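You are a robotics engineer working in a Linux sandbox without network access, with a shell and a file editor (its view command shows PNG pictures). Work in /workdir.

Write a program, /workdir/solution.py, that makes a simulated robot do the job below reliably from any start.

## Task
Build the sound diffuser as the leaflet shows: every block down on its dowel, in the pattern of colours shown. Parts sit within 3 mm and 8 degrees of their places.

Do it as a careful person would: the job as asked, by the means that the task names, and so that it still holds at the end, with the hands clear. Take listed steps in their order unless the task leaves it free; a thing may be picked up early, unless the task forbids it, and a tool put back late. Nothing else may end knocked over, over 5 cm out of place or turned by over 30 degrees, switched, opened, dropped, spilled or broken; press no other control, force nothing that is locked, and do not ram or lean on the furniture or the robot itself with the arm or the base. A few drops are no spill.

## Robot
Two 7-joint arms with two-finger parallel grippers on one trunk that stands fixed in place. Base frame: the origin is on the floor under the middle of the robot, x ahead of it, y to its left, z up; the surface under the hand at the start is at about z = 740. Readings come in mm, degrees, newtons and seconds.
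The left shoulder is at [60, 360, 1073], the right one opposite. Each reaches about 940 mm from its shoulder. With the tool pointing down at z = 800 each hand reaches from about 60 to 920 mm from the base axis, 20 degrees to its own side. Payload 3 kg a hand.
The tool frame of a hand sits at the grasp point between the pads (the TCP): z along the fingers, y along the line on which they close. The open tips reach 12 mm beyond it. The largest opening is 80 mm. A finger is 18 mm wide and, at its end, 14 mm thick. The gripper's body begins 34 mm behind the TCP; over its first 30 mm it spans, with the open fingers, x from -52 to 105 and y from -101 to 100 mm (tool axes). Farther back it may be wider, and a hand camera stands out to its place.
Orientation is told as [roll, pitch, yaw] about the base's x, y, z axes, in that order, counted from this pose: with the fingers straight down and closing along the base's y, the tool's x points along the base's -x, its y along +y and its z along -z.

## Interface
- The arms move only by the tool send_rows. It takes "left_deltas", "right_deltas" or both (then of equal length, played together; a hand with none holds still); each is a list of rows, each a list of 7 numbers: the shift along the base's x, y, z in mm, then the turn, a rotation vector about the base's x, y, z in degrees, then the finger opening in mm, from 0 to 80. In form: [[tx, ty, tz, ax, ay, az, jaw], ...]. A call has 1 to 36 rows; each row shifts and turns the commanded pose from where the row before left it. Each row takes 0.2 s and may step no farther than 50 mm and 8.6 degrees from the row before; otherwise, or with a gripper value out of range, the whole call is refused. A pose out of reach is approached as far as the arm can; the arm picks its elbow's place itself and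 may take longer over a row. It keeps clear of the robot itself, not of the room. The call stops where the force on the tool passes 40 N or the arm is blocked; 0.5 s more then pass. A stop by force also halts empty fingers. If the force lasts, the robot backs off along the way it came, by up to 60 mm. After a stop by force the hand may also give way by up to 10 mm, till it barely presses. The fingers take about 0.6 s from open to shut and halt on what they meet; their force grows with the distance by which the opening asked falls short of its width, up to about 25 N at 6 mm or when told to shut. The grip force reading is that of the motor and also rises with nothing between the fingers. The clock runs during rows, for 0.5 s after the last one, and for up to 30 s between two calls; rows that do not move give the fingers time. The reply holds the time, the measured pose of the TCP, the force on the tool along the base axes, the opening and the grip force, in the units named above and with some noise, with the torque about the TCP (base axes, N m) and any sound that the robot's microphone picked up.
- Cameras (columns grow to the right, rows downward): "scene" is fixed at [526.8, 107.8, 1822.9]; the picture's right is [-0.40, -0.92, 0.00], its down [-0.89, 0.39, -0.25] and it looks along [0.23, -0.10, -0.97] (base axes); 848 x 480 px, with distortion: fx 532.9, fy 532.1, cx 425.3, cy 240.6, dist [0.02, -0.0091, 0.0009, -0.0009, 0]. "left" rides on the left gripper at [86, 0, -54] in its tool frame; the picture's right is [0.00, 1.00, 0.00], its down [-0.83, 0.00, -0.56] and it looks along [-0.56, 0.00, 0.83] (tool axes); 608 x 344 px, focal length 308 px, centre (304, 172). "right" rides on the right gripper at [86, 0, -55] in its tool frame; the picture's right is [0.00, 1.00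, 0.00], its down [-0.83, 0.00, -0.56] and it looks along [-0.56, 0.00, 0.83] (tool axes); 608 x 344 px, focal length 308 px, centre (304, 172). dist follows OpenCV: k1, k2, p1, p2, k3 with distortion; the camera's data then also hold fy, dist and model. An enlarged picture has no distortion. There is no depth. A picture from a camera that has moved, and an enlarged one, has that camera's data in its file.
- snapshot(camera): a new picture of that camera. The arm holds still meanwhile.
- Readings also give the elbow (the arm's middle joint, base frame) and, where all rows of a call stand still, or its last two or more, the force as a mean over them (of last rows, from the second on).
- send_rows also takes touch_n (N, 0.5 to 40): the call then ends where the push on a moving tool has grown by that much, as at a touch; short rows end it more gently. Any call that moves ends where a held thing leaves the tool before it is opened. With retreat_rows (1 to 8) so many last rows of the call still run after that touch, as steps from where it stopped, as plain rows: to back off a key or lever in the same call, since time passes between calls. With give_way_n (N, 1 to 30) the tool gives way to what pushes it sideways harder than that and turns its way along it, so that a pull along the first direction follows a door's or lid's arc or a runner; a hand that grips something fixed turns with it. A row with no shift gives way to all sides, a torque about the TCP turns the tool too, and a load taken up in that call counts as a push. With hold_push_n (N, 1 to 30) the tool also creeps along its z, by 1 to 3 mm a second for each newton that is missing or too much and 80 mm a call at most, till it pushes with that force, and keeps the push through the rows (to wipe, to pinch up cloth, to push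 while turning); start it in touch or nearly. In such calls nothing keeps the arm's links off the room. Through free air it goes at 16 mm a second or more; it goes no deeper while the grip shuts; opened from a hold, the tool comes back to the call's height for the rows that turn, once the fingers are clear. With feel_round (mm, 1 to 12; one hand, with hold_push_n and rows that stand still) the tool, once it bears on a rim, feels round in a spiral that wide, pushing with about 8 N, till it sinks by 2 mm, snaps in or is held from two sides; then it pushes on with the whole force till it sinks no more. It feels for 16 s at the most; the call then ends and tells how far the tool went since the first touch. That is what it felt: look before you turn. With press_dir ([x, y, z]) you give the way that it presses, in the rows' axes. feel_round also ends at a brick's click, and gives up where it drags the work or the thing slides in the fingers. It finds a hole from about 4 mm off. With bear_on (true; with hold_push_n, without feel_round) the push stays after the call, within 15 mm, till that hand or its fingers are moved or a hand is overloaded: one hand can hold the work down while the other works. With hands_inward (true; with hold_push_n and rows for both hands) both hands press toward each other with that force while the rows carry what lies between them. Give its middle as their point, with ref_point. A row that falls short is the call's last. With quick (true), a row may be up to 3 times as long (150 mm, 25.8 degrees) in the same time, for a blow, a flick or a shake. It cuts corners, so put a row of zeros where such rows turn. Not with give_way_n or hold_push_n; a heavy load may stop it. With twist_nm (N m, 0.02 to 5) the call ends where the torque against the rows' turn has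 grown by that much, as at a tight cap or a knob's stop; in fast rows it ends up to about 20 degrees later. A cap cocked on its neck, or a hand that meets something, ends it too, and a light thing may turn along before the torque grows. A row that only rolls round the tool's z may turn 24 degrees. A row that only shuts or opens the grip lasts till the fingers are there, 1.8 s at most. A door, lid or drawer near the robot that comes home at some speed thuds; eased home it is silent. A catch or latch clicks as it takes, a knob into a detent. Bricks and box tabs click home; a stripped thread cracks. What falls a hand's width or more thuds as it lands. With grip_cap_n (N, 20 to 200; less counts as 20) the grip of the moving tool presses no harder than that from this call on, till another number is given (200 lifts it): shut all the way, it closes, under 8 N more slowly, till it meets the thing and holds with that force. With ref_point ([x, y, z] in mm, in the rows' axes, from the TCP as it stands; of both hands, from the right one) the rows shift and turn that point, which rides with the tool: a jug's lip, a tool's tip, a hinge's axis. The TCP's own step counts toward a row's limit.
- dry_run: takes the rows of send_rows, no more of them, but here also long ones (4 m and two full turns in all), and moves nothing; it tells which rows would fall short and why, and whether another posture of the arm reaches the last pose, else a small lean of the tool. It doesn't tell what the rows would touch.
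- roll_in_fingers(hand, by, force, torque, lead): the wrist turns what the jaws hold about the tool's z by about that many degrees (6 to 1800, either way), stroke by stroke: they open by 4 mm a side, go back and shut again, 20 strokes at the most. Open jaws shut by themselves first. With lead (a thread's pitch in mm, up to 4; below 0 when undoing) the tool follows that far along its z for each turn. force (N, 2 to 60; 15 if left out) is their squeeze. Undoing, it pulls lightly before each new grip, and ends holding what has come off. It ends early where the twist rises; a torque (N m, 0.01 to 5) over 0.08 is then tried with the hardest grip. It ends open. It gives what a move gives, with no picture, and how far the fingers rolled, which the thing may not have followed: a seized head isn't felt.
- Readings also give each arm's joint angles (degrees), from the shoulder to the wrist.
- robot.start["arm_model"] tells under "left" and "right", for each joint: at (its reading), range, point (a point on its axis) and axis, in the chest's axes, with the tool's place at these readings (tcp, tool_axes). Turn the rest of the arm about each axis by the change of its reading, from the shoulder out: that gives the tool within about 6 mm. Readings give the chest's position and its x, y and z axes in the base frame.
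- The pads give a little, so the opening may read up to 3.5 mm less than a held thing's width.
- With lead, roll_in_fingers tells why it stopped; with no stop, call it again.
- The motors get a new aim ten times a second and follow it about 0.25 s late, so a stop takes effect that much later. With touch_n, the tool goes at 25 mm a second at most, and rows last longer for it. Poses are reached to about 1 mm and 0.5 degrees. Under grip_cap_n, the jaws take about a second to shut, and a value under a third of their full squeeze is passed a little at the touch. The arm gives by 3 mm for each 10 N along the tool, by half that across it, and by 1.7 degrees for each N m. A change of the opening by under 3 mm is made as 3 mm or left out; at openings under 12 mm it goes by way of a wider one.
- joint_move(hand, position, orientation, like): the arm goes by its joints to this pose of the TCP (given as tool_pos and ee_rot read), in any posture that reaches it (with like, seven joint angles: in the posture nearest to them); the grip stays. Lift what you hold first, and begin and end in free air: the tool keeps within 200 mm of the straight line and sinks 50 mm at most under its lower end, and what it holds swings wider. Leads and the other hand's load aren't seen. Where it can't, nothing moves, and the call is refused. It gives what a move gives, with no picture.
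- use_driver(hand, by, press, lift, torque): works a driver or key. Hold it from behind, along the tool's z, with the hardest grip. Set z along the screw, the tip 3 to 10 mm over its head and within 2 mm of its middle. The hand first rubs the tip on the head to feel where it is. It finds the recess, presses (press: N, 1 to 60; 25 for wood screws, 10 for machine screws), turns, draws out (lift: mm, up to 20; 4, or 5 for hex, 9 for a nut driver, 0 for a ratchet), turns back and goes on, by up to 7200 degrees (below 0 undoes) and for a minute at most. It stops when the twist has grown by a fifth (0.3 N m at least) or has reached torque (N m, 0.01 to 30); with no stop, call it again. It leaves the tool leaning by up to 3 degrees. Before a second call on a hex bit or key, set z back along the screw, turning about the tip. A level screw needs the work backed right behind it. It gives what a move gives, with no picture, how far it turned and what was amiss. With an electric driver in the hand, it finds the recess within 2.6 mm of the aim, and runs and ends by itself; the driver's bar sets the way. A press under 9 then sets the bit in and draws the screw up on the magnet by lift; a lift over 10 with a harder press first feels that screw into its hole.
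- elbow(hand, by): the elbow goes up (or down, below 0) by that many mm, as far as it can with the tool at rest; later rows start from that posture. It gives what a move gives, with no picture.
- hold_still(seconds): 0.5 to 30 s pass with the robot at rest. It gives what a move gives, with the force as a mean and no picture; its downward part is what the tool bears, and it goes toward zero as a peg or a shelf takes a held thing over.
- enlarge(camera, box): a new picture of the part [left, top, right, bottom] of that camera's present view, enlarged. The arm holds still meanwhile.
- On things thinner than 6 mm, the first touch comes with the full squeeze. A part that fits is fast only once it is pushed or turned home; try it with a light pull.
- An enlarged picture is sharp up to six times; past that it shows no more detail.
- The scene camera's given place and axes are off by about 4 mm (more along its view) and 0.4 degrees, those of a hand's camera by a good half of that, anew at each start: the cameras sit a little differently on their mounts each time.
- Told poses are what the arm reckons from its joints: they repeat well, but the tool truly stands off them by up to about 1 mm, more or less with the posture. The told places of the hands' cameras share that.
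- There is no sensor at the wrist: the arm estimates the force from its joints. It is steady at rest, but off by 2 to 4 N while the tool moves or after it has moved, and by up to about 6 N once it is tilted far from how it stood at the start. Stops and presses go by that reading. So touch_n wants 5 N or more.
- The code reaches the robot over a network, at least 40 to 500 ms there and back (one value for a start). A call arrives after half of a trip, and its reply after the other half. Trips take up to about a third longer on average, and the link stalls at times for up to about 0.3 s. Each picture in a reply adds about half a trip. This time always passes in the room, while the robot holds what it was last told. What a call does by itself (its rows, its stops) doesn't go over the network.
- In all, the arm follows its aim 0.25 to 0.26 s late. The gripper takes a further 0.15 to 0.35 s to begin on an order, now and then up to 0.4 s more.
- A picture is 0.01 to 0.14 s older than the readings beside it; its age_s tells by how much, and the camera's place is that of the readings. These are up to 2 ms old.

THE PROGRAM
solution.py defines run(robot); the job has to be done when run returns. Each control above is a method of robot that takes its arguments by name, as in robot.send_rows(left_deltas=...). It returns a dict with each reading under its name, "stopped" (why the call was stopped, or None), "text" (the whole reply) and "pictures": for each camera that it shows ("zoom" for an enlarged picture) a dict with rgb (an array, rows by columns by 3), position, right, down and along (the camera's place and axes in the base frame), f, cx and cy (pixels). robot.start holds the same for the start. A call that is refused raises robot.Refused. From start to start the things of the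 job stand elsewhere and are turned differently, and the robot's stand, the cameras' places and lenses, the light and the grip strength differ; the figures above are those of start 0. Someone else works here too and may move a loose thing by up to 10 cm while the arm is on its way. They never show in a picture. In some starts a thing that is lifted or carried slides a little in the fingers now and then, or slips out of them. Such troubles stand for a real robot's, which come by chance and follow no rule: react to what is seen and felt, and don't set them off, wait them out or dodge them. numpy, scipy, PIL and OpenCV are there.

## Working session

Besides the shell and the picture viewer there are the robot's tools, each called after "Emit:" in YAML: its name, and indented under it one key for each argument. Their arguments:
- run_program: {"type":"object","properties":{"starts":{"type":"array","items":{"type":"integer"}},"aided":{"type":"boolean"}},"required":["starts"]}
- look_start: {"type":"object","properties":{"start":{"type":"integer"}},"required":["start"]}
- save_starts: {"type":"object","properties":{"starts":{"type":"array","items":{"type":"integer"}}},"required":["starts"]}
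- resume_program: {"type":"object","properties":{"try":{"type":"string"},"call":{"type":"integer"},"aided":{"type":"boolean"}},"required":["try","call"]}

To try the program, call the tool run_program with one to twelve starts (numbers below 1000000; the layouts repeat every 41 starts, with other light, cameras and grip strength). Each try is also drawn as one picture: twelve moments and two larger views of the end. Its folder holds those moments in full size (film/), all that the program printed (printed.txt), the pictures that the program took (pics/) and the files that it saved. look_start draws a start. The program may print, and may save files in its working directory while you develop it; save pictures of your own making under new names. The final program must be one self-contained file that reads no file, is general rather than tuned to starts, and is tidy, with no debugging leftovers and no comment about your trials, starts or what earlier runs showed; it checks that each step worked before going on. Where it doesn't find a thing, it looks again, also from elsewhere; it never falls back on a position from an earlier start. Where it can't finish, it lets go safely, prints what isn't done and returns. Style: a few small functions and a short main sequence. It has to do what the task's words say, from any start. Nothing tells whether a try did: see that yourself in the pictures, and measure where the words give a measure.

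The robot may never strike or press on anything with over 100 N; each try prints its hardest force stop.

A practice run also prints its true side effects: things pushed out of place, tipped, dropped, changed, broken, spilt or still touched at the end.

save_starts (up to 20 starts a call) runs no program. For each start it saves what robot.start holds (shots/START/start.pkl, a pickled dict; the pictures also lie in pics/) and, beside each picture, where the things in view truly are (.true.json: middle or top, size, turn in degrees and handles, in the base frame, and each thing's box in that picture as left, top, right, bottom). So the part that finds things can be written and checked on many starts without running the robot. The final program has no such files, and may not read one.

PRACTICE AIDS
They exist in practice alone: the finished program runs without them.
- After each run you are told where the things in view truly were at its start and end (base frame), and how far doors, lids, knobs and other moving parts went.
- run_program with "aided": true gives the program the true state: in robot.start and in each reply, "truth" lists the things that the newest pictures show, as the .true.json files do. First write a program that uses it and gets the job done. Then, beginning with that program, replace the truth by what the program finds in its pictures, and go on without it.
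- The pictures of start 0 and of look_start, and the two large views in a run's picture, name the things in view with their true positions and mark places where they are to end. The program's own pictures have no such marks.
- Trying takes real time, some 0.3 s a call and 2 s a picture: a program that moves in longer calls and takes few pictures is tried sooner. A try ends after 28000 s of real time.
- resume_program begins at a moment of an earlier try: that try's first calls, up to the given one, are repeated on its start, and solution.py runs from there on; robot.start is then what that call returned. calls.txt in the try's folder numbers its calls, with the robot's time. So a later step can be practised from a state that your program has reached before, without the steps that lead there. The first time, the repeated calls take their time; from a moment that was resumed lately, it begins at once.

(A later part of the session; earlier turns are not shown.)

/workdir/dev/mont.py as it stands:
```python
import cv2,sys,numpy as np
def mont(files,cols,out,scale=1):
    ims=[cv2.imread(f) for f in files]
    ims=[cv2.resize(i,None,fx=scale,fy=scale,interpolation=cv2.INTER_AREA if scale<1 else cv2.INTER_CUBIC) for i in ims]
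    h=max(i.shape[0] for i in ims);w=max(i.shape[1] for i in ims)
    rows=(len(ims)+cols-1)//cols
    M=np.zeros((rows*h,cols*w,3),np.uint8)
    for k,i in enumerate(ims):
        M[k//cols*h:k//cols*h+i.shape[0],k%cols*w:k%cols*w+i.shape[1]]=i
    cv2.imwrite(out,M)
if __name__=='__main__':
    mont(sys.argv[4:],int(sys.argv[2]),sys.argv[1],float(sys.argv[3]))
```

View /workdir/view/m1.png

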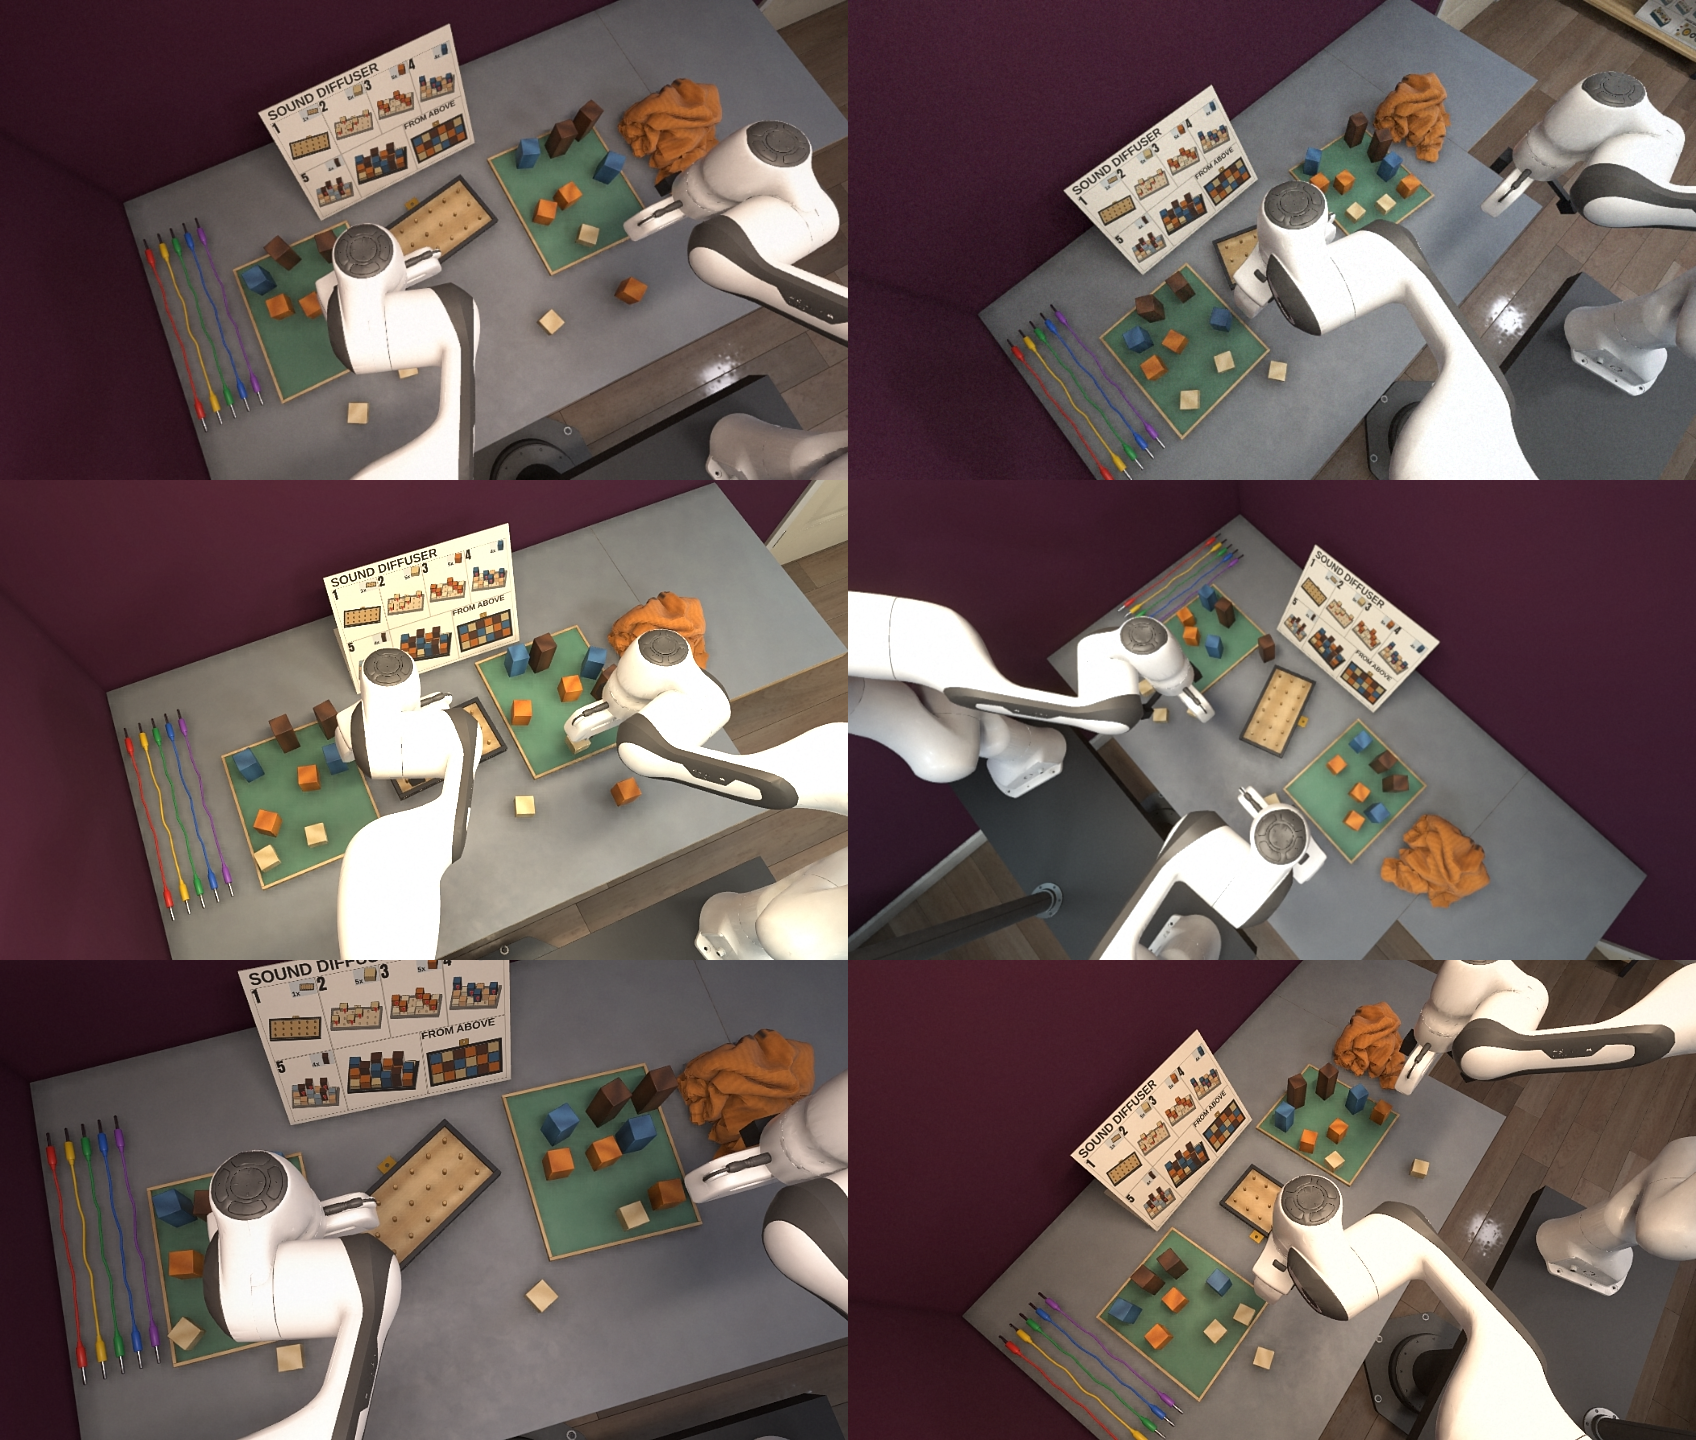

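View /workdir/view/m2.png

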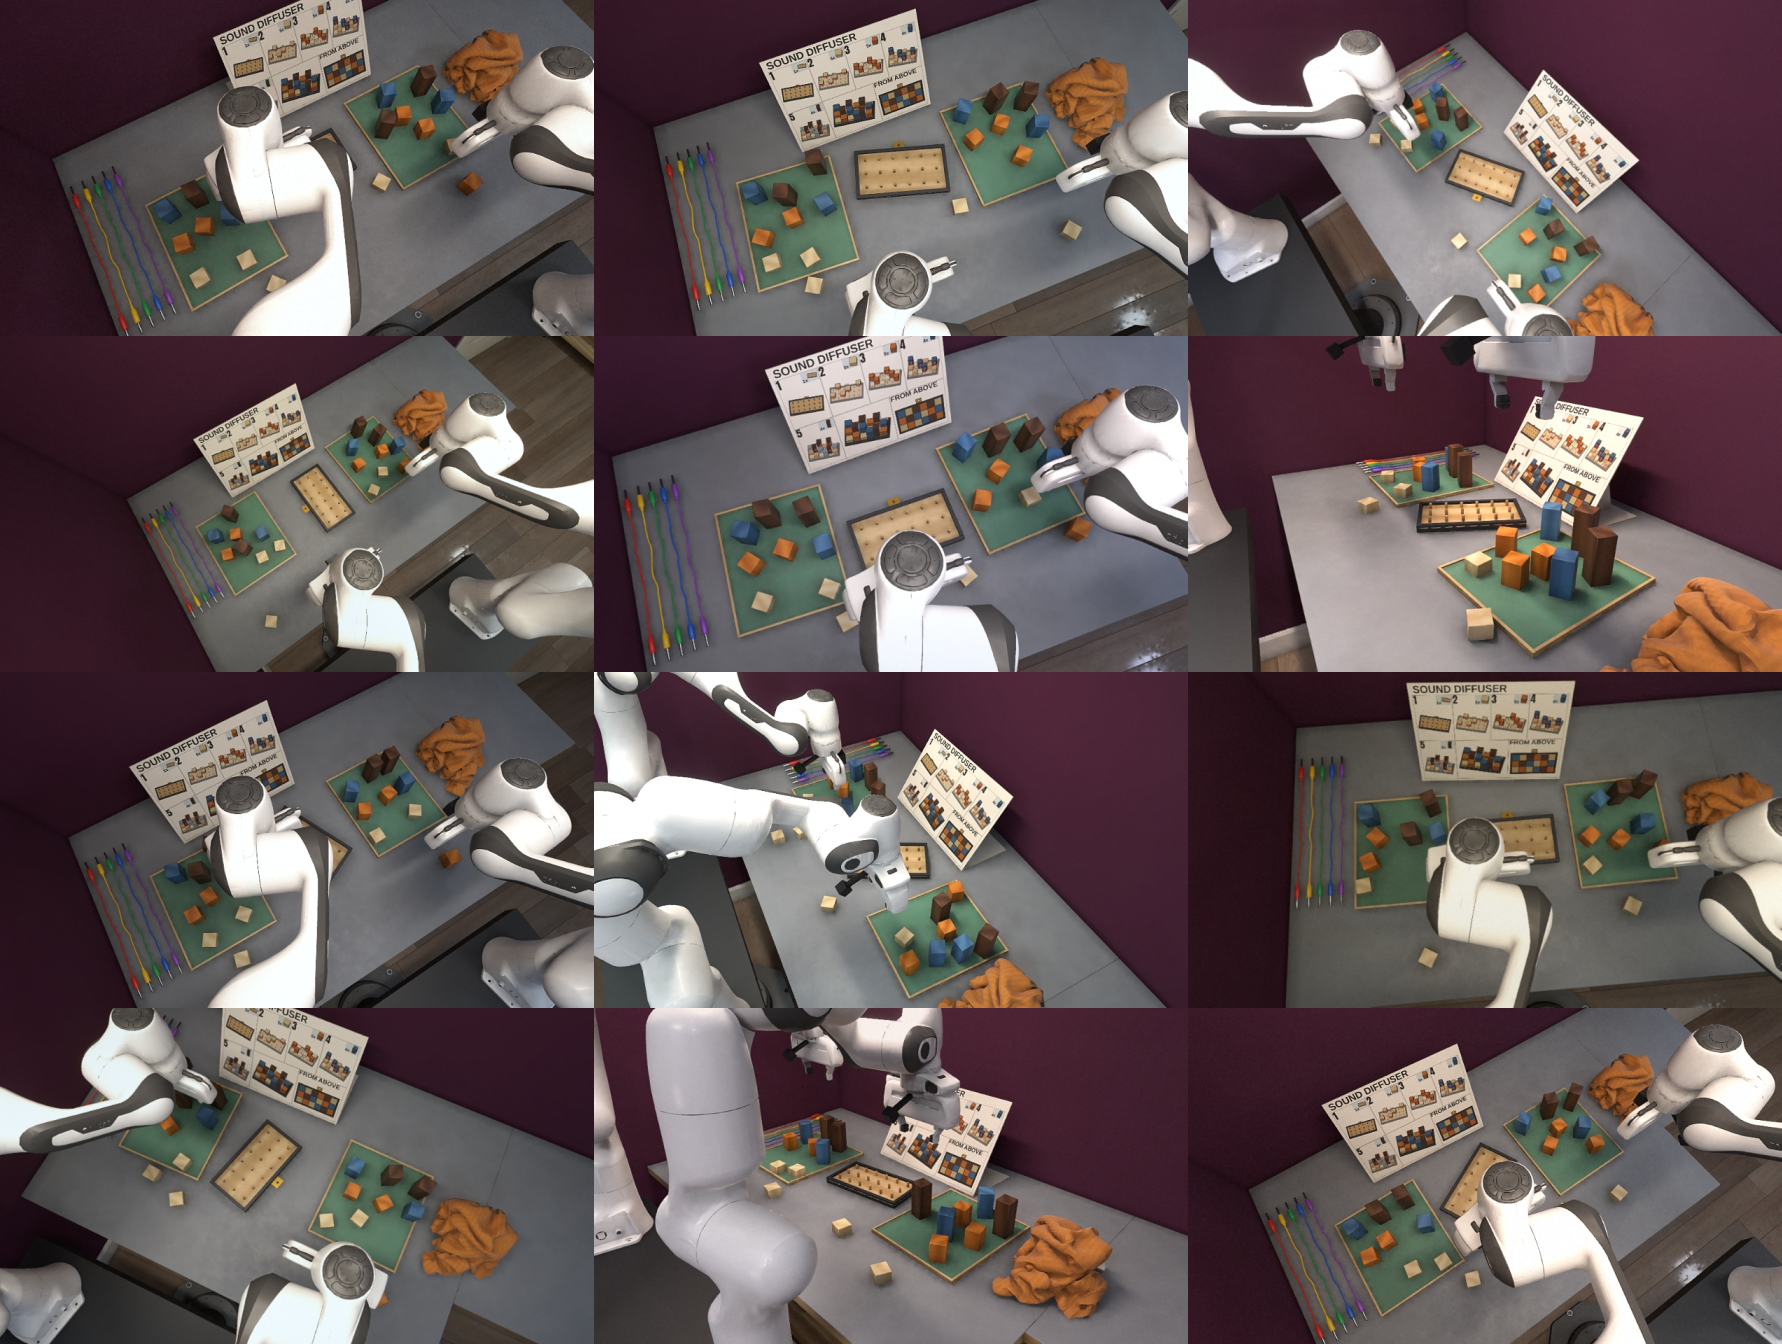

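```bash
cd /workdir; cat > dev/stats.py <<'E'
import json,pickle,numpy as np,collections
for s in range(40):
    st=pickle.load(open(f'shots/{s}/start.pkl','rb'))
    T={}
    for c in ('scene','left','right'):
        for t in json.load(open(f'shots/{s}/pics/000_{c}.true.json'))['things']:
            T[(t['name'],tuple(t['centre']))]=t
    fr=[t for t in T.values() if 'frame' in t['name']]
    B=np.array([t['centre'] for t in T.values() if 'block' in t['name']])
    cnt=collections.Counter(t['name'].split()[0] for t in T.values())
    d=np.linalg.norm(B[:,None,:2]-B[None,:,:2],axis=2)+np.eye(len(B))*999
    p=st['pictures']['scene']
    print(s,[(f['centre'],f['yaw'],f['size'],f['foot_top_z']) for f in fr],dict(cnt),'x',B[:,0].min(),B[:,0].max(),'y',B[:,1].min(),B[:,1].max(),'mind %.0f'%d.min(),p['position'],p['f'],p['rgb'].shape,st['pictures']['left']['f'],st['chest position'])
E
python3 dev/stats.py
```

```text
0 [([785.0, -47.0, 755.0], 50.0, [268.0, 168.0, 31.0], [740.0, 771.0])] {'diffuser': 1, 'cream': 4, 'orange': 4, 'blue': 4, 'brown': 3} x 469.0 899.0 y -449.0 376.0 mind 61 [ 526.8  107.8 1822.9] 532.9 (480, 848, 3) 307.6 [-0.0, 0.1, 1072.9]
1 [([675.0, 38.0, 755.0], -15.0, [268.0, 168.0, 31.0], [740.0, 771.0])] {'diffuser': 1, 'cream': 4, 'orange': 4, 'blue': 4, 'brown': 3} x 439.0 758.0 y -367.0 456.0 mind 60 [ 397.3  310.6 1811.9] 453.0 (480, 848, 3) 307.6 [0.1, 0.2, 1072.8]
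2 [([771.0, 23.0, 755.0], -78.0, [268.0, 168.0, 31.0], [740.0, 771.0])] {'diffuser': 1, 'cream': 4, 'orange': 4, 'blue': 4, 'brown': 3} x 444.0 839.0 y -412.0 419.0 mind 71 [ 465.5  172.9 1829.5] 483.6 (480, 848, 3) 307.6 [-0.1, 0.1, 1073.0]
3 [([786.0, 65.0, 755.0], 68.0, [268.0, 168.0, 31.0], [740.0, 771.0])] {'diffuser': 1, 'cream': 4, 'orange': 4, 'blue': 4, 'brown': 3} x 553.0 885.0 y -374.0 469.0 mind 67 [ 501.9  332.3 1781.2] 404.5 (480, 848, 3) 307.6 [0.1, 0.1, 1072.9]
4 [([663.0, 40.0, 755.0], -86.0, [268.0, 168.0, 31.0], [740.0, 771.0])] {'diffuser': 1, 'cream': 3, 'orange': 5, 'blue': 4, 'brown': 3} x 392.0 795.0 y -370.0 473.0 mind 59 [ 179.   286.4 2106.8] 637.4 (480, 848, 3) 307.6 [-0.1, -0.0, 1072.9]
5 [([673.0, -53.0, 755.0], -158.0, [268.0, 168.0, 31.0], [740.0, 771.0])] {'diffuser': 1, 'cream': 4, 'orange': 4, 'blue': 4, 'brown': 3} x 392.0 772.0 y -455.0 389.0 mind 66 [ 441.5 -272.9 1820.7] 358.4 (480, 848, 3) 307.6 [0.0, 0.2, 1073.0]
6 [([683.0, 71.0, 755.0], -61.0, [268.0, 168.0, 31.0], [740.0, 771.0])] {'diffuser': 1, 'cream': 4, 'orange': 4, 'blue': 4, 'brown': 3} x 446.0 782.0 y -383.0 505.0 mind 69 [ 400.   139.9 1850. ] 634.6 (480, 848, 3) 307.6 [0.1, -0.1, 1073.1]
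7 [([723.0, 16.0, 755.0], -1.0, [268.0, 168.0, 31.0], [740.0, 771.0])] {'diffuser': 1, 'cream': 4, 'orange': 4, 'blue': 4, 'brown': 3} x 536.0 873.0 y -411.0 419.0 mind 75 [ 517.7  313.  1777.8] 410.4 (480, 848, 3) 307.6 [0.2, -0.3, 1072.9]
8 [([705.0, 37.0, 755.0], -90.0, [268.0, 168.0, 31.0], [740.0, 771.0])] {'diffuser': 1, 'cream': 4, 'orange': 4, 'blue': 4, 'brown': 3} x 422.0 763.0 y -417.0 419.0 mind 68 [ 376.   228.1 1786.5] 546.9 (480, 848, 3) 307.6 [-0.1, 0.0, 1073.0]
9 [([792.0, -49.0, 755.0], -106.0, [268.0, 168.0, 31.0], [740.0, 771.0])] {'diffuser': 1, 'cream': 4, 'orange': 4, 'blue': 4, 'brown': 3} x 566.0 879.0 y -468.0 373.0 mind 62 [ 468.9   93.9 1835.5] 559.5 (480, 848, 3) 307.6 [0.0, 0.2, 1073.0]
10 [([781.0, 63.0, 755.0], 121.0, [268.0, 168.0, 31.0], [740.0, 771.0])] {'diffuser': 1, 'cream': 4, 'orange': 4, 'blue': 4, 'brown': 3} x 553.0 885.0 y -345.0 469.0 mind 71 [ 533.4 -248.8 1797.8] 428.4 (480, 848, 3) 307.6 [0.1, -0.0, 1073.1]
11 [([688.0, -112.0, 755.0], 1.0, [268.0, 168.0, 31.0], [740.0, 771.0])] {'diffuser': 1, 'cream': 4, 'orange': 4, 'blue': 4, 'brown': 3} x 401.0 848.0 y -514.0 319.0 mind 66 [ 444.1  162.7 1851.4] 394.9 (480, 848, 3) 307.6 [0.0, -0.2, 1073.1]
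12 [([732.0, 83.0, 755.0], -90.0, [268.0, 168.0, 31.0], [740.0, 771.0])] {'diffuser': 1, 'cream': 4, 'orange': 4, 'blue': 4, 'brown': 3} x 559.0 871.0 y -329.0 464.0 mind 68 [ 472.5  206.5 1799.1] 604.1 (480, 848, 3) 307.6 [-0.1, -0.0, 1072.8]
13 [([666.0, 126.0, 755.0], -25.0, [268.0, 168.0, 31.0], [740.0, 771.0])] {'diffuser': 1, 'cream': 4, 'orange': 4, 'blue': 4, 'brown': 3} x 447.0 791.0 y -259.0 502.0 mind 67 [ 245.9 -662.4 1168.2] 534.5 (480, 848, 3) 307.6 [-0.1, -0.0, 1073.2]
14 [([662.0, -31.0, 755.0], 25.0, [268.0, 168.0, 31.0], [740.0, 771.0])] {'diffuser': 1, 'cream': 4, 'orange': 4, 'blue': 4, 'brown': 3} x 390.0 779.0 y -428.0 357.0 mind 64 [ 385.2  163.5 1803.2] 489.0 (480, 848, 3) 307.6 [0.2, -0.1, 1073.2]
15 [([677.0, -68.0, 755.0], -27.0, [268.0, 168.0, 31.0], [740.0, 771.0])] {'diffuser': 1, 'cream': 4, 'orange': 4, 'blue': 4, 'brown': 3} x 375.0 787.0 y -497.0 369.0 mind 68 [ 241.5 -897.6 1852.3] 608.0 (480, 848, 3) 307.6 [-0.0, -0.2, 1073.1]
16 [([717.0, 120.0, 755.0], -90.0, [268.0, 168.0, 31.0], [740.0, 771.0])] {'diffuser': 1, 'cream': 3, 'orange': 5, 'blue': 4, 'brown': 3} x 404.0 830.0 y -302.0 542.0 mind 66 [ 446.9  213.9 1826.1] 541.0 (480, 848, 3) 307.6 [-0.0, 0.0, 1073.0]
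17 [([625.0, -12.0, 755.0], 165.0, [268.0, 168.0, 31.0], [740.0, 771.0])] {'diffuser': 1, 'cream': 4, 'orange': 4, 'blue': 4, 'brown': 3} x 423.0 760.0 y -482.0 371.0 mind 70 [ 408.7 -242.7 1842.4] 521.6 (480, 848, 3) 307.6 [0.1, -0.1, 1073.3]
18 [([700.0, 56.0, 755.0], -82.0, [268.0, 168.0, 31.0], [740.0, 771.0])] {'diffuser': 1, 'cream': 4, 'orange': 4, 'blue': 4, 'brown': 3} x 439.0 787.0 y -380.0 478.0 mind 72 [-134.9 -856.3 1425.8] 637.4 (480, 848, 3) 307.6 [0.0, 0.1, 1073.0]
19 [([767.0, 119.0, 755.0], 118.0, [268.0, 168.0, 31.0], [740.0, 771.0])] {'diffuser': 1, 'cream': 4, 'orange': 4, 'blue': 4, 'brown': 3} x 541.0 870.0 y -311.0 519.0 mind 63 [ 452.2  314.7 1784.3] 481.1 (480, 848, 3) 307.6 [-0.0, 0.0, 1072.9]
20 [([679.0, 83.0, 755.0], 22.0, [268.0, 168.0, 31.0], [740.0, 771.0])] {'diffuser': 1, 'cream': 4, 'orange': 4, 'blue': 4, 'brown': 3} x 463.0 850.0 y -330.0 445.0 mind 60 [ 478.7  197.2 1834.1] 519.7 (480, 848, 3) 307.6 [0.1, -0.1, 1072.9]
21 [([681.0, 85.0, 755.0], 7.0, [268.0, 168.0, 31.0], [740.0, 771.0])] {'diffuser': 1, 'cream': 4, 'orange': 4, 'blue': 4, 'brown': 3} x 403.0 774.0 y -358.0 469.0 mind 64 [ 414.6  242.9 1797.7] 472.3 (480, 848, 3) 307.6 [0.1, 0.1, 1073.0]
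22 [([724.0, 89.0, 755.0], -9.0, [268.0, 168.0, 31.0], [740.0, 771.0])] {'diffuser': 1, 'cream': 4, 'orange': 4, 'blue': 4, 'brown': 3} x 634.0 857.0 y -321.0 500.0 mind 60 [ 532.5  138.4 1818.4] 635.6 (480, 848, 3) 307.6 [-0.2, 0.1, 1073.1]
23 [([708.0, 52.0, 755.0], 102.0, [268.0, 168.0, 31.0], [740.0, 771.0])] {'diffuser': 1, 'cream': 4, 'orange': 4, 'blue': 4, 'brown': 3} x 508.0 827.0 y -370.0 475.0 mind 66 [ 194.3 -548.4 1468.8] 520.8 (480, 848, 3) 307.6 [0.1, -0.1, 1073.0]
24 [([773.0, 62.0, 755.0], -128.0, [268.0, 168.0, 31.0], [740.0, 771.0])] {'diffuser': 1, 'cream': 4, 'orange': 4, 'blue': 4, 'brown': 3} x 567.0 871.0 y -354.0 465.0 mind 63 [ 296.1  323.4 2090.8] 637.4 (480, 848, 3) 307.6 [-0.1, -0.1, 1072.9]
25 [([716.0, -35.0, 755.0], -97.0, [268.0, 168.0, 31.0], [740.0, 771.0])] {'diffuser': 1, 'cream': 4, 'orange': 4, 'blue': 4, 'brown': 3} x 467.0 840.0 y -473.0 392.0 mind 69 [ 457.8 -326.1 1797.6] 382.3 (480, 848, 3) 307.6 [-0.0, 0.2, 1073.0]
26 [([766.0, -7.0, 755.0], 174.0, [268.0, 168.0, 31.0], [740.0, 771.0])] {'diffuser': 1, 'cream': 4, 'orange': 4, 'blue': 4, 'brown': 3} x 496.0 886.0 y -465.0 369.0 mind 63 [ 519.5   89.3 1834.4] 573.0 (480, 848, 3) 307.6 [0.0, -0.1, 1072.9]
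27 [([668.0, 54.0, 755.0], -80.0, [268.0, 168.0, 31.0], [740.0, 771.0])] {'diffuser': 1, 'cream': 4, 'orange': 4, 'blue': 4, 'brown': 3} x 388.0 769.0 y -323.0 469.0 mind 65 [ 368.1   75.6 1809.1] 630.7 (480, 848, 3) 307.6 [-0.1, -0.0, 1073.0]
28 [([735.0, 78.0, 755.0], 26.0, [268.0, 168.0, 31.0], [740.0, 771.0])] {'diffuser': 1, 'cream': 4, 'orange': 4, 'blue': 4, 'brown': 3} x 511.0 888.0 y -376.0 463.0 mind 66 [ 430.   158.3 1960.8] 566.0 (480, 848, 3) 307.6 [-0.1, -0.0, 1073.1]
29 [([659.0, 29.0, 755.0], 156.0, [268.0, 168.0, 31.0], [740.0, 771.0])] {'diffuser': 1, 'cream': 4, 'orange': 4, 'blue': 4, 'brown': 3} x 445.0 793.0 y -371.0 475.0 mind 63 [ 183.5 -672.  1304. ] 637.4 (480, 848, 3) 307.6 [-0.1, -0.1, 1073.0]
30 [([800.0, 77.0, 755.0], 93.0, [268.0, 168.0, 31.0], [740.0, 771.0])] {'diffuser': 1, 'cream': 4, 'orange': 4, 'blue': 4, 'brown': 3} x 503.0 853.0 y -328.0 516.0 mind 66 [ 483.   124.2 1847.8] 637.4 (480, 848, 3) 307.6 [0.0, -0.0, 1073.2]
31 [([719.0, 14.0, 755.0], -93.0, [268.0, 168.0, 31.0], [740.0, 771.0])] {'diffuser': 1, 'cream': 4, 'orange': 4, 'blue': 4, 'brown': 3} x 526.0 818.0 y -400.0 473.0 mind 65 [ 415.6  278.5 1813.9] 496.6 (480, 848, 3) 307.6 [0.2, -0.0, 1073.0]
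32 [([666.0, 5.0, 755.0], -88.0, [268.0, 168.0, 31.0], [740.0, 771.0])] {'diffuser': 1, 'cream': 4, 'orange': 4, 'blue': 4, 'brown': 3} x 451.0 772.0 y -455.0 432.0 mind 61 [-289.1 -969.4 2047.3] 637.4 (480, 848, 3) 307.6 [0.1, -0.2, 1073.2]
33 [([663.0, -96.0, 755.0], 164.0, [268.0, 168.0, 31.0], [740.0, 771.0])] {'diffuser': 1, 'cream': 4, 'orange': 4, 'blue': 4, 'brown': 3} x 359.0 843.0 y -502.0 317.0 mind 63 [ 379.5 -388.7 1785.3] 397.5 (480, 848, 3) 307.6 [0.1, -0.1, 1073.0]
34 [([723.0, -35.0, 755.0], -167.0, [268.0, 168.0, 31.0], [740.0, 771.0])] {'diffuser': 1, 'cream': 4, 'orange': 4, 'blue': 4, 'brown': 3} x 429.0 842.0 y -495.0 380.0 mind 65 [ 480.9 -146.7 1850.4] 539.8 (480, 848, 3) 307.6 [-0.1, -0.1, 1073.0]
35 [([670.0, -82.0, 755.0], 80.0, [268.0, 168.0, 31.0], [740.0, 771.0])] {'diffuser': 1, 'cream': 4, 'orange': 4, 'blue': 4, 'brown': 3} x 359.0 758.0 y -499.0 315.0 mind 64 [ 279.   288.5 2096.4] 583.7 (480, 848, 3) 307.6 [-0.1, -0.2, 1072.9]
36 [([764.0, 156.0, 755.0], -6.0, [268.0, 168.0, 31.0], [740.0, 771.0])] {'diffuser': 1, 'cream': 4, 'orange': 4, 'blue': 4, 'brown': 3} x 513.0 858.0 y -326.0 519.0 mind 59 [ 501.9  234.8 1822. ] 482.6 (480, 848, 3) 307.6 [0.1, 0.1, 1073.0]
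37 [([759.0, -70.0, 755.0], -91.0, [268.0, 168.0, 31.0], [740.0, 771.0])] {'diffuser': 1, 'cream': 4, 'orange': 4, 'blue': 4, 'brown': 3} x 552.0 871.0 y -467.0 346.0 mind 65 [ 448.    22.4 1789.1] 632.4 (480, 848, 3) 307.6 [0.0, 0.0, 1073.0]
38 [([677.0, -74.0, 755.0], -14.0, [268.0, 168.0, 31.0], [740.0, 771.0])] {'diffuser': 1, 'cream': 4, 'orange': 4, 'blue': 4, 'brown': 3} x 449.0 812.0 y -478.0 376.0 mind 57 [ 208.7 -639.9 1817.8] 545.9 (480, 848, 3) 307.6 [-0.2, -0.1, 1072.9]
39 [([675.0, 32.0, 755.0], 170.0, [268.0, 168.0, 31.0], [740.0, 771.0])] {'diffuser': 1, 'cream': 4, 'orange': 4, 'blue': 4, 'brown': 3} x 432.0 771.0 y -355.0 469.0 mind 80 [ 390.4  201.1 1813.2] 568.0 (480, 848, 3) 307.6 [-0.0, 0.1, 1072.9]
```

```bash
cd /workdir; cat > solution.py <<'E'
import numpy as np, pickle
from scipy.spatial.transform import Rotation as Rot
def run(robot):
    r=robot.enlarge(camera='scene',box=[255,0,515,205]); print(r['text']); print({k:v for k,v in r['pictures']['zoom'].items() if k!='rgb'}, r['pictures']['zoom']['rgb'].shape)
    r=robot.enlarge(camera='scene',box=[400,70,520,160])
    r=robot.enlarge(camera='scene',box=[365,170,530,290])
    r=robot.enlarge(camera='scene',box=[200,200,400,410])
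    r=robot.send_rows(left_deltas=[[20,-10,0,0,0,0,80]]*10); print(r['text']); print(r['pictures'].keys())
    r=robot.snapshot(camera='left'); print(r['text']); print(r['pictures'].keys())
    r=robot.enlarge(camera='left',box=[152,86,456,258]);print({k:v for k,v in r['pictures']['zoom'].items() if k!='rgb'}, r['pictures']['zoom']['rgb'].shape)
    r=robot.send_rows(left_deltas=[[0,0,0,0,-5,0,80]]*8); print(r['text'])
    r=robot.snapshot(camera='left')
    r=robot.enlarge(camera='left',box=[152,86,456,258])
    print(robot.dry_run(left_deltas=[[300,0,-100,0,40,0,80]])['text'])
    print([a for a in dir(robot) if not a.startswith('__')])
E
```

```text
(no output)
```

Emit:
run_program:
  starts: [0]
  aided: true

```text
start 0: the program ran to its end; ended at 9 s after 11 calls; force stops 0; side effects: none; picture: runs/004_start0/film.png
truly, at the start (base frame, mm): diffuser frame middle [785.0, -47.0, 755.0], turned 50.0 degrees; cream block middle [645.0, 359.0, 763.0], turned -20.0 degrees; orange block middle [550.0, -440.0, 767.0], turned 143.0 degrees; cream block middle [469.0, 136.0, 755.0], turned 16.0 degrees; blue block middle [822.0, 376.0, 788.0], turned -165.0 degrees; brown block middle [899.0, 347.0, 800.0], turned 105.0 degrees; orange block middle [743.0, -259.0, 775.0], turned -21.0 degrees; orange block middle [755.0, 317.0, 775.0], turned -86.0 degrees; brown block middle [858.0, -365.0, 800.0], turned -88.0 degrees; blue block middle [868.0, -266.0, 788.0], turned 91.0 degrees; cream block middle [492.0, -255.0, 755.0], turned -92.0 degrees; orange block middle [813.0, 299.0, 775.0], turned -87.0 degrees; blue block middle [760.0, -449.0, 788.0], turned -86.0 degrees; blue block middle [790.0, 237.0, 788.0], turned 43.0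 degrees; cream block middle [539.0, 122.0, 755.0], turned 69.0 degrees; brown block middle [828.0, -427.0, 800.0], turned 162.0 degrees
truly, at the end (base frame, mm): diffuser frame middle [785.0, -47.0, 755.0], turned 50.0 degrees; cream block middle [645.0, 359.0, 763.0], turned -20.0 degrees; orange block middle [550.0, -440.0, 767.0], turned 143.0 degrees; cream block middle [469.0, 136.0, 755.0], turned 16.0 degrees; blue block middle [822.0, 376.0, 788.0], turned -165.0 degrees; brown block middle [899.0, 347.0, 800.0], turned 105.0 degrees; orange block middle [743.0, -259.0, 775.0], turned -21.0 degrees; orange block middle [755.0, 317.0, 775.0], turned -86.0 degrees; brown block middle [858.0, -365.0, 800.0], turned -88.0 degrees; blue block middle [868.0, -266.0, 788.0], turned 91.0 degrees; cream block middle [492.0, -255.0, 755.0], turned -92.0 degrees; orange block middle [813.0, 299.0, 775.0], turned -87.0 degrees; blue block middle [760.0, -449.0, 788.0], turned -86.0 degrees; blue block middle [790.0, 237.0, 788.0], turned 43.0 degrees; cream block middle [539.0, 122.0, 755.0], turned 69.0 degrees; brown block middle [828.0, -427.0, 800.0], turned 162.0 degrees
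2.35 times; it has an f, cx and cy of its own
{'position': array([ 526.8,  107.8, 1822.9]), 'right': array([-0.4003, -0.9164,  0.    ]), 'down': array([-0.8876,  0.3878, -0.2485]), 'along': array([ 0.2277, -0.0995, -0.9686]), 'f': 1254.3, 'cx': 518.3, 'cy': 565.6, 'age_s': 0.116} (482, 848, 3)
time: 4.5
left_tool_pos: [681.0, -39.0, 1000.6]
left_ee_rot: [0.0, 0.1, 0.0]
left_wrist_force: [-0.3, -1.4, -0.8]
left_wrist_torque: [0.07, 0.06, 0.03]
left_opening: 80.0
left_gripper_force: 0.0
left_joint angles: [27.8, 39.1, 7.1, 72.0, -4.8, 69.3, 35.0]
left_elbow: [288.1, 228.0, 1267.2]
right_tool_pos: [527.1, -296.4, 985.4]
right_ee_rot: [0.0, 0.0, 0.0]
right_wrist_force: [0.3, -0.3, 0.2]
right_wrist_torque: [0.08, 0.13, -0.06]
right_opening: 80.0
right_gripper_force: 0.0
right_joint angles: [4.8, -6.2, 2.9, 139.6, 0.4, 46.7, 7.5]
right_elbow: [107.1, -352.1, 1396.2]
left joints allow a turn about the tool's z of: [260.0, -90.0]
chest position: [-0.2, 0.1, 1072.9]
chest axes: [[1.0, 0.0, 0.0001], [0.0, 1.0, 0.0], [-0.0001, 0.0, 1.0]]
dict_keys([])
taken
dict_keys(['left'])
{'position': array([ 595.6,  -38.3, 1053.9]), 'right': array([ 1.1e-03,  1.0e+00, -8.0e-04]), 'down': array([ 8.269e-01, -5.000e-04,  5.623e-01]), 'along': array([ 0.5623, -0.0013, -0.8269]), 'f': 615.1, 'cx': 304.0, 'cy': 172.0, 'age_s': 0.098} (344, 608, 3)
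time: 7.7
left_tool_pos: [680.6, -39.1, 1000.9]
left_ee_rot: [0.0, -40.1, 0.0]
left_wrist_force: [-1.1, -0.3, -0.3]
left_wrist_torque: [-0.11, -0.25, -0.04]
left_opening: 80.0
left_gripper_force: 0.1
left_joint angles: [45.8, 26.8, -14.0, 103.0, -43.9, 22.8, 72.0]
left_elbow: [222.9, 220.1, 1318.9]
right_tool_pos: [527.2, -296.5, 985.3]
right_ee_rot: [0.0, 0.1, 0.0]
right_wrist_force: [0.5, -0.3, -0.3]
right_wrist_torque: [0.12, 0.08, -0.08]
right_opening: 80.0
right_gripper_force: 0.1
right_joint angles: [4.8, -6.2, 2.9, 139.5, 0.5, 46.7, 7.4]
right_elbow: [107.1, -352.1, 1396.2]
left joints allow a turn about the tool's z of: [290.0, -110.0]
chest position: [-0.0, 0.1, 1072.9]
chest axes: [[1.0, 0.0, 0.0], [0.0, 1.0, 0.0], [0.0, 0.0, 1.0]]
left hand would fall short: row 1 (row 1: the arm is stretched; short by 162.0 mm and 20.0 degrees; no clear posture reaches the last pose from here)
['Refused', '_answer', '_n', 'start']
```

```bash
cd /workdir; ls -R runs/004_start0; cat runs/004_start0/printed.txt | head -30; cat runs/004_start0/calls.txt; cd runs/004_start0/pics; python3 /workdir/dev/mont.py /workdir/view/m1.png 2 1 $(ls *.png | grep -v 000_)
```

```text
runs/004_start0:
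calls.txt
film
film.png
pics
printed.txt
solution.py

runs/004_start0/film:
00_0s.png
01_0s.png
02_0s.png
03_5s.png
04_5s.png
05_5s.png
06_5s.png
07_5s.png
08_5s.png
09_9s.png
10_9s.png
11_9s.png

runs/004_start0/pics:
000_left.json
000_left.png
000_right.json
000_right.png
000_scene.json
000_scene.png
001_zoom.json
001_zoom.png
002_zoom.json
002_zoom.png
003_zoom.json
003_zoom.png
004_zoom.json
004_zoom.png
006_left.json
006_left.png
007_zoom.json
007_zoom.png
010_left.json
010_left.png
011_zoom.json
011_zoom.png
2.35 times; it has an f, cx and cy of its own
{'position': array([ 526.8,  107.8, 1822.9]), 'right': array([-0.4003, -0.9164,  0.    ]), 'down': array([-0.8876,  0.3878, -0.2485]), 'along': array([ 0.2277, -0.0995, -0.9686]), 'f': 1254.3, 'cx': 518.3, 'cy': 565.6, 'age_s': 0.116} (482, 848, 3)
time: 4.5
left_tool_pos: [681.0, -39.0, 1000.6]
left_ee_rot: [0.0, 0.1, 0.0]
left_wrist_force: [-0.3, -1.4, -0.8]
left_wrist_torque: [0.07, 0.06, 0.03]
left_opening: 80.0
left_gripper_force: 0.0
left_joint angles: [27.8, 39.1, 7.1, 72.0, -4.8, 69.3, 35.0]
left_elbow: [288.1, 228.0, 1267.2]
right_tool_pos: [527.1, -296.4, 985.4]
right_ee_rot: [0.0, 0.0, 0.0]
right_wrist_force: [0.3, -0.3, 0.2]
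right_wrist_torque: [0.08, 0.13, -0.06]
right_opening: 80.0
right_gripper_force: 0.0
right_joint angles: [4.8, -6.2, 2.9, 139.6, 0.4, 46.7, 7.5]
right_elbow: [107.1, -352.1, 1396.2]
left joints allow a turn about the tool's z of: [260.0, -90.0]
chest position: [-0.2, 0.1, 1072.9]
chest axes: [[1.0, 0.0, 0.0001], [0.0, 1.0, 0.0], [-0.0001, 0.0, 1.0]]
dict_keys([])
taken
dict_keys(['left'])
{'position': array([ 595.6,  -38.3, 1053.9]), 'right': array([ 1.1e-03,  1.0e+00, -8.0e-04]), 'down': array([ 8.269e-01, -5.000e-04,  5.623e-01]), 'along': array([ 0.5623, -0.0013, -0.8269]), 'f': 615.1, 'cx': 304.0, 'cy': 172.0, 'age_s': 0.098} (344, 608, 3)
time: 7.7
left_tool_pos: [680.6, -39.1, 1000.9]
left_ee_rot: [0.0, -40.1, 0.0]
left_wrist_force: [-1.1, -0.3, -0.3]
1 0.2 s enlarge
2 0.7 s enlarge
3 1.1 s enlarge
4 1.6 s enlarge
5 4.5 s send_rows
6 4.8 s snapshot
7 5.2 s enlarge
8 7.7 s send_rows
9 8.0 s snapshot
10 8.5 s enlarge
11 8.9 s dry_run
```

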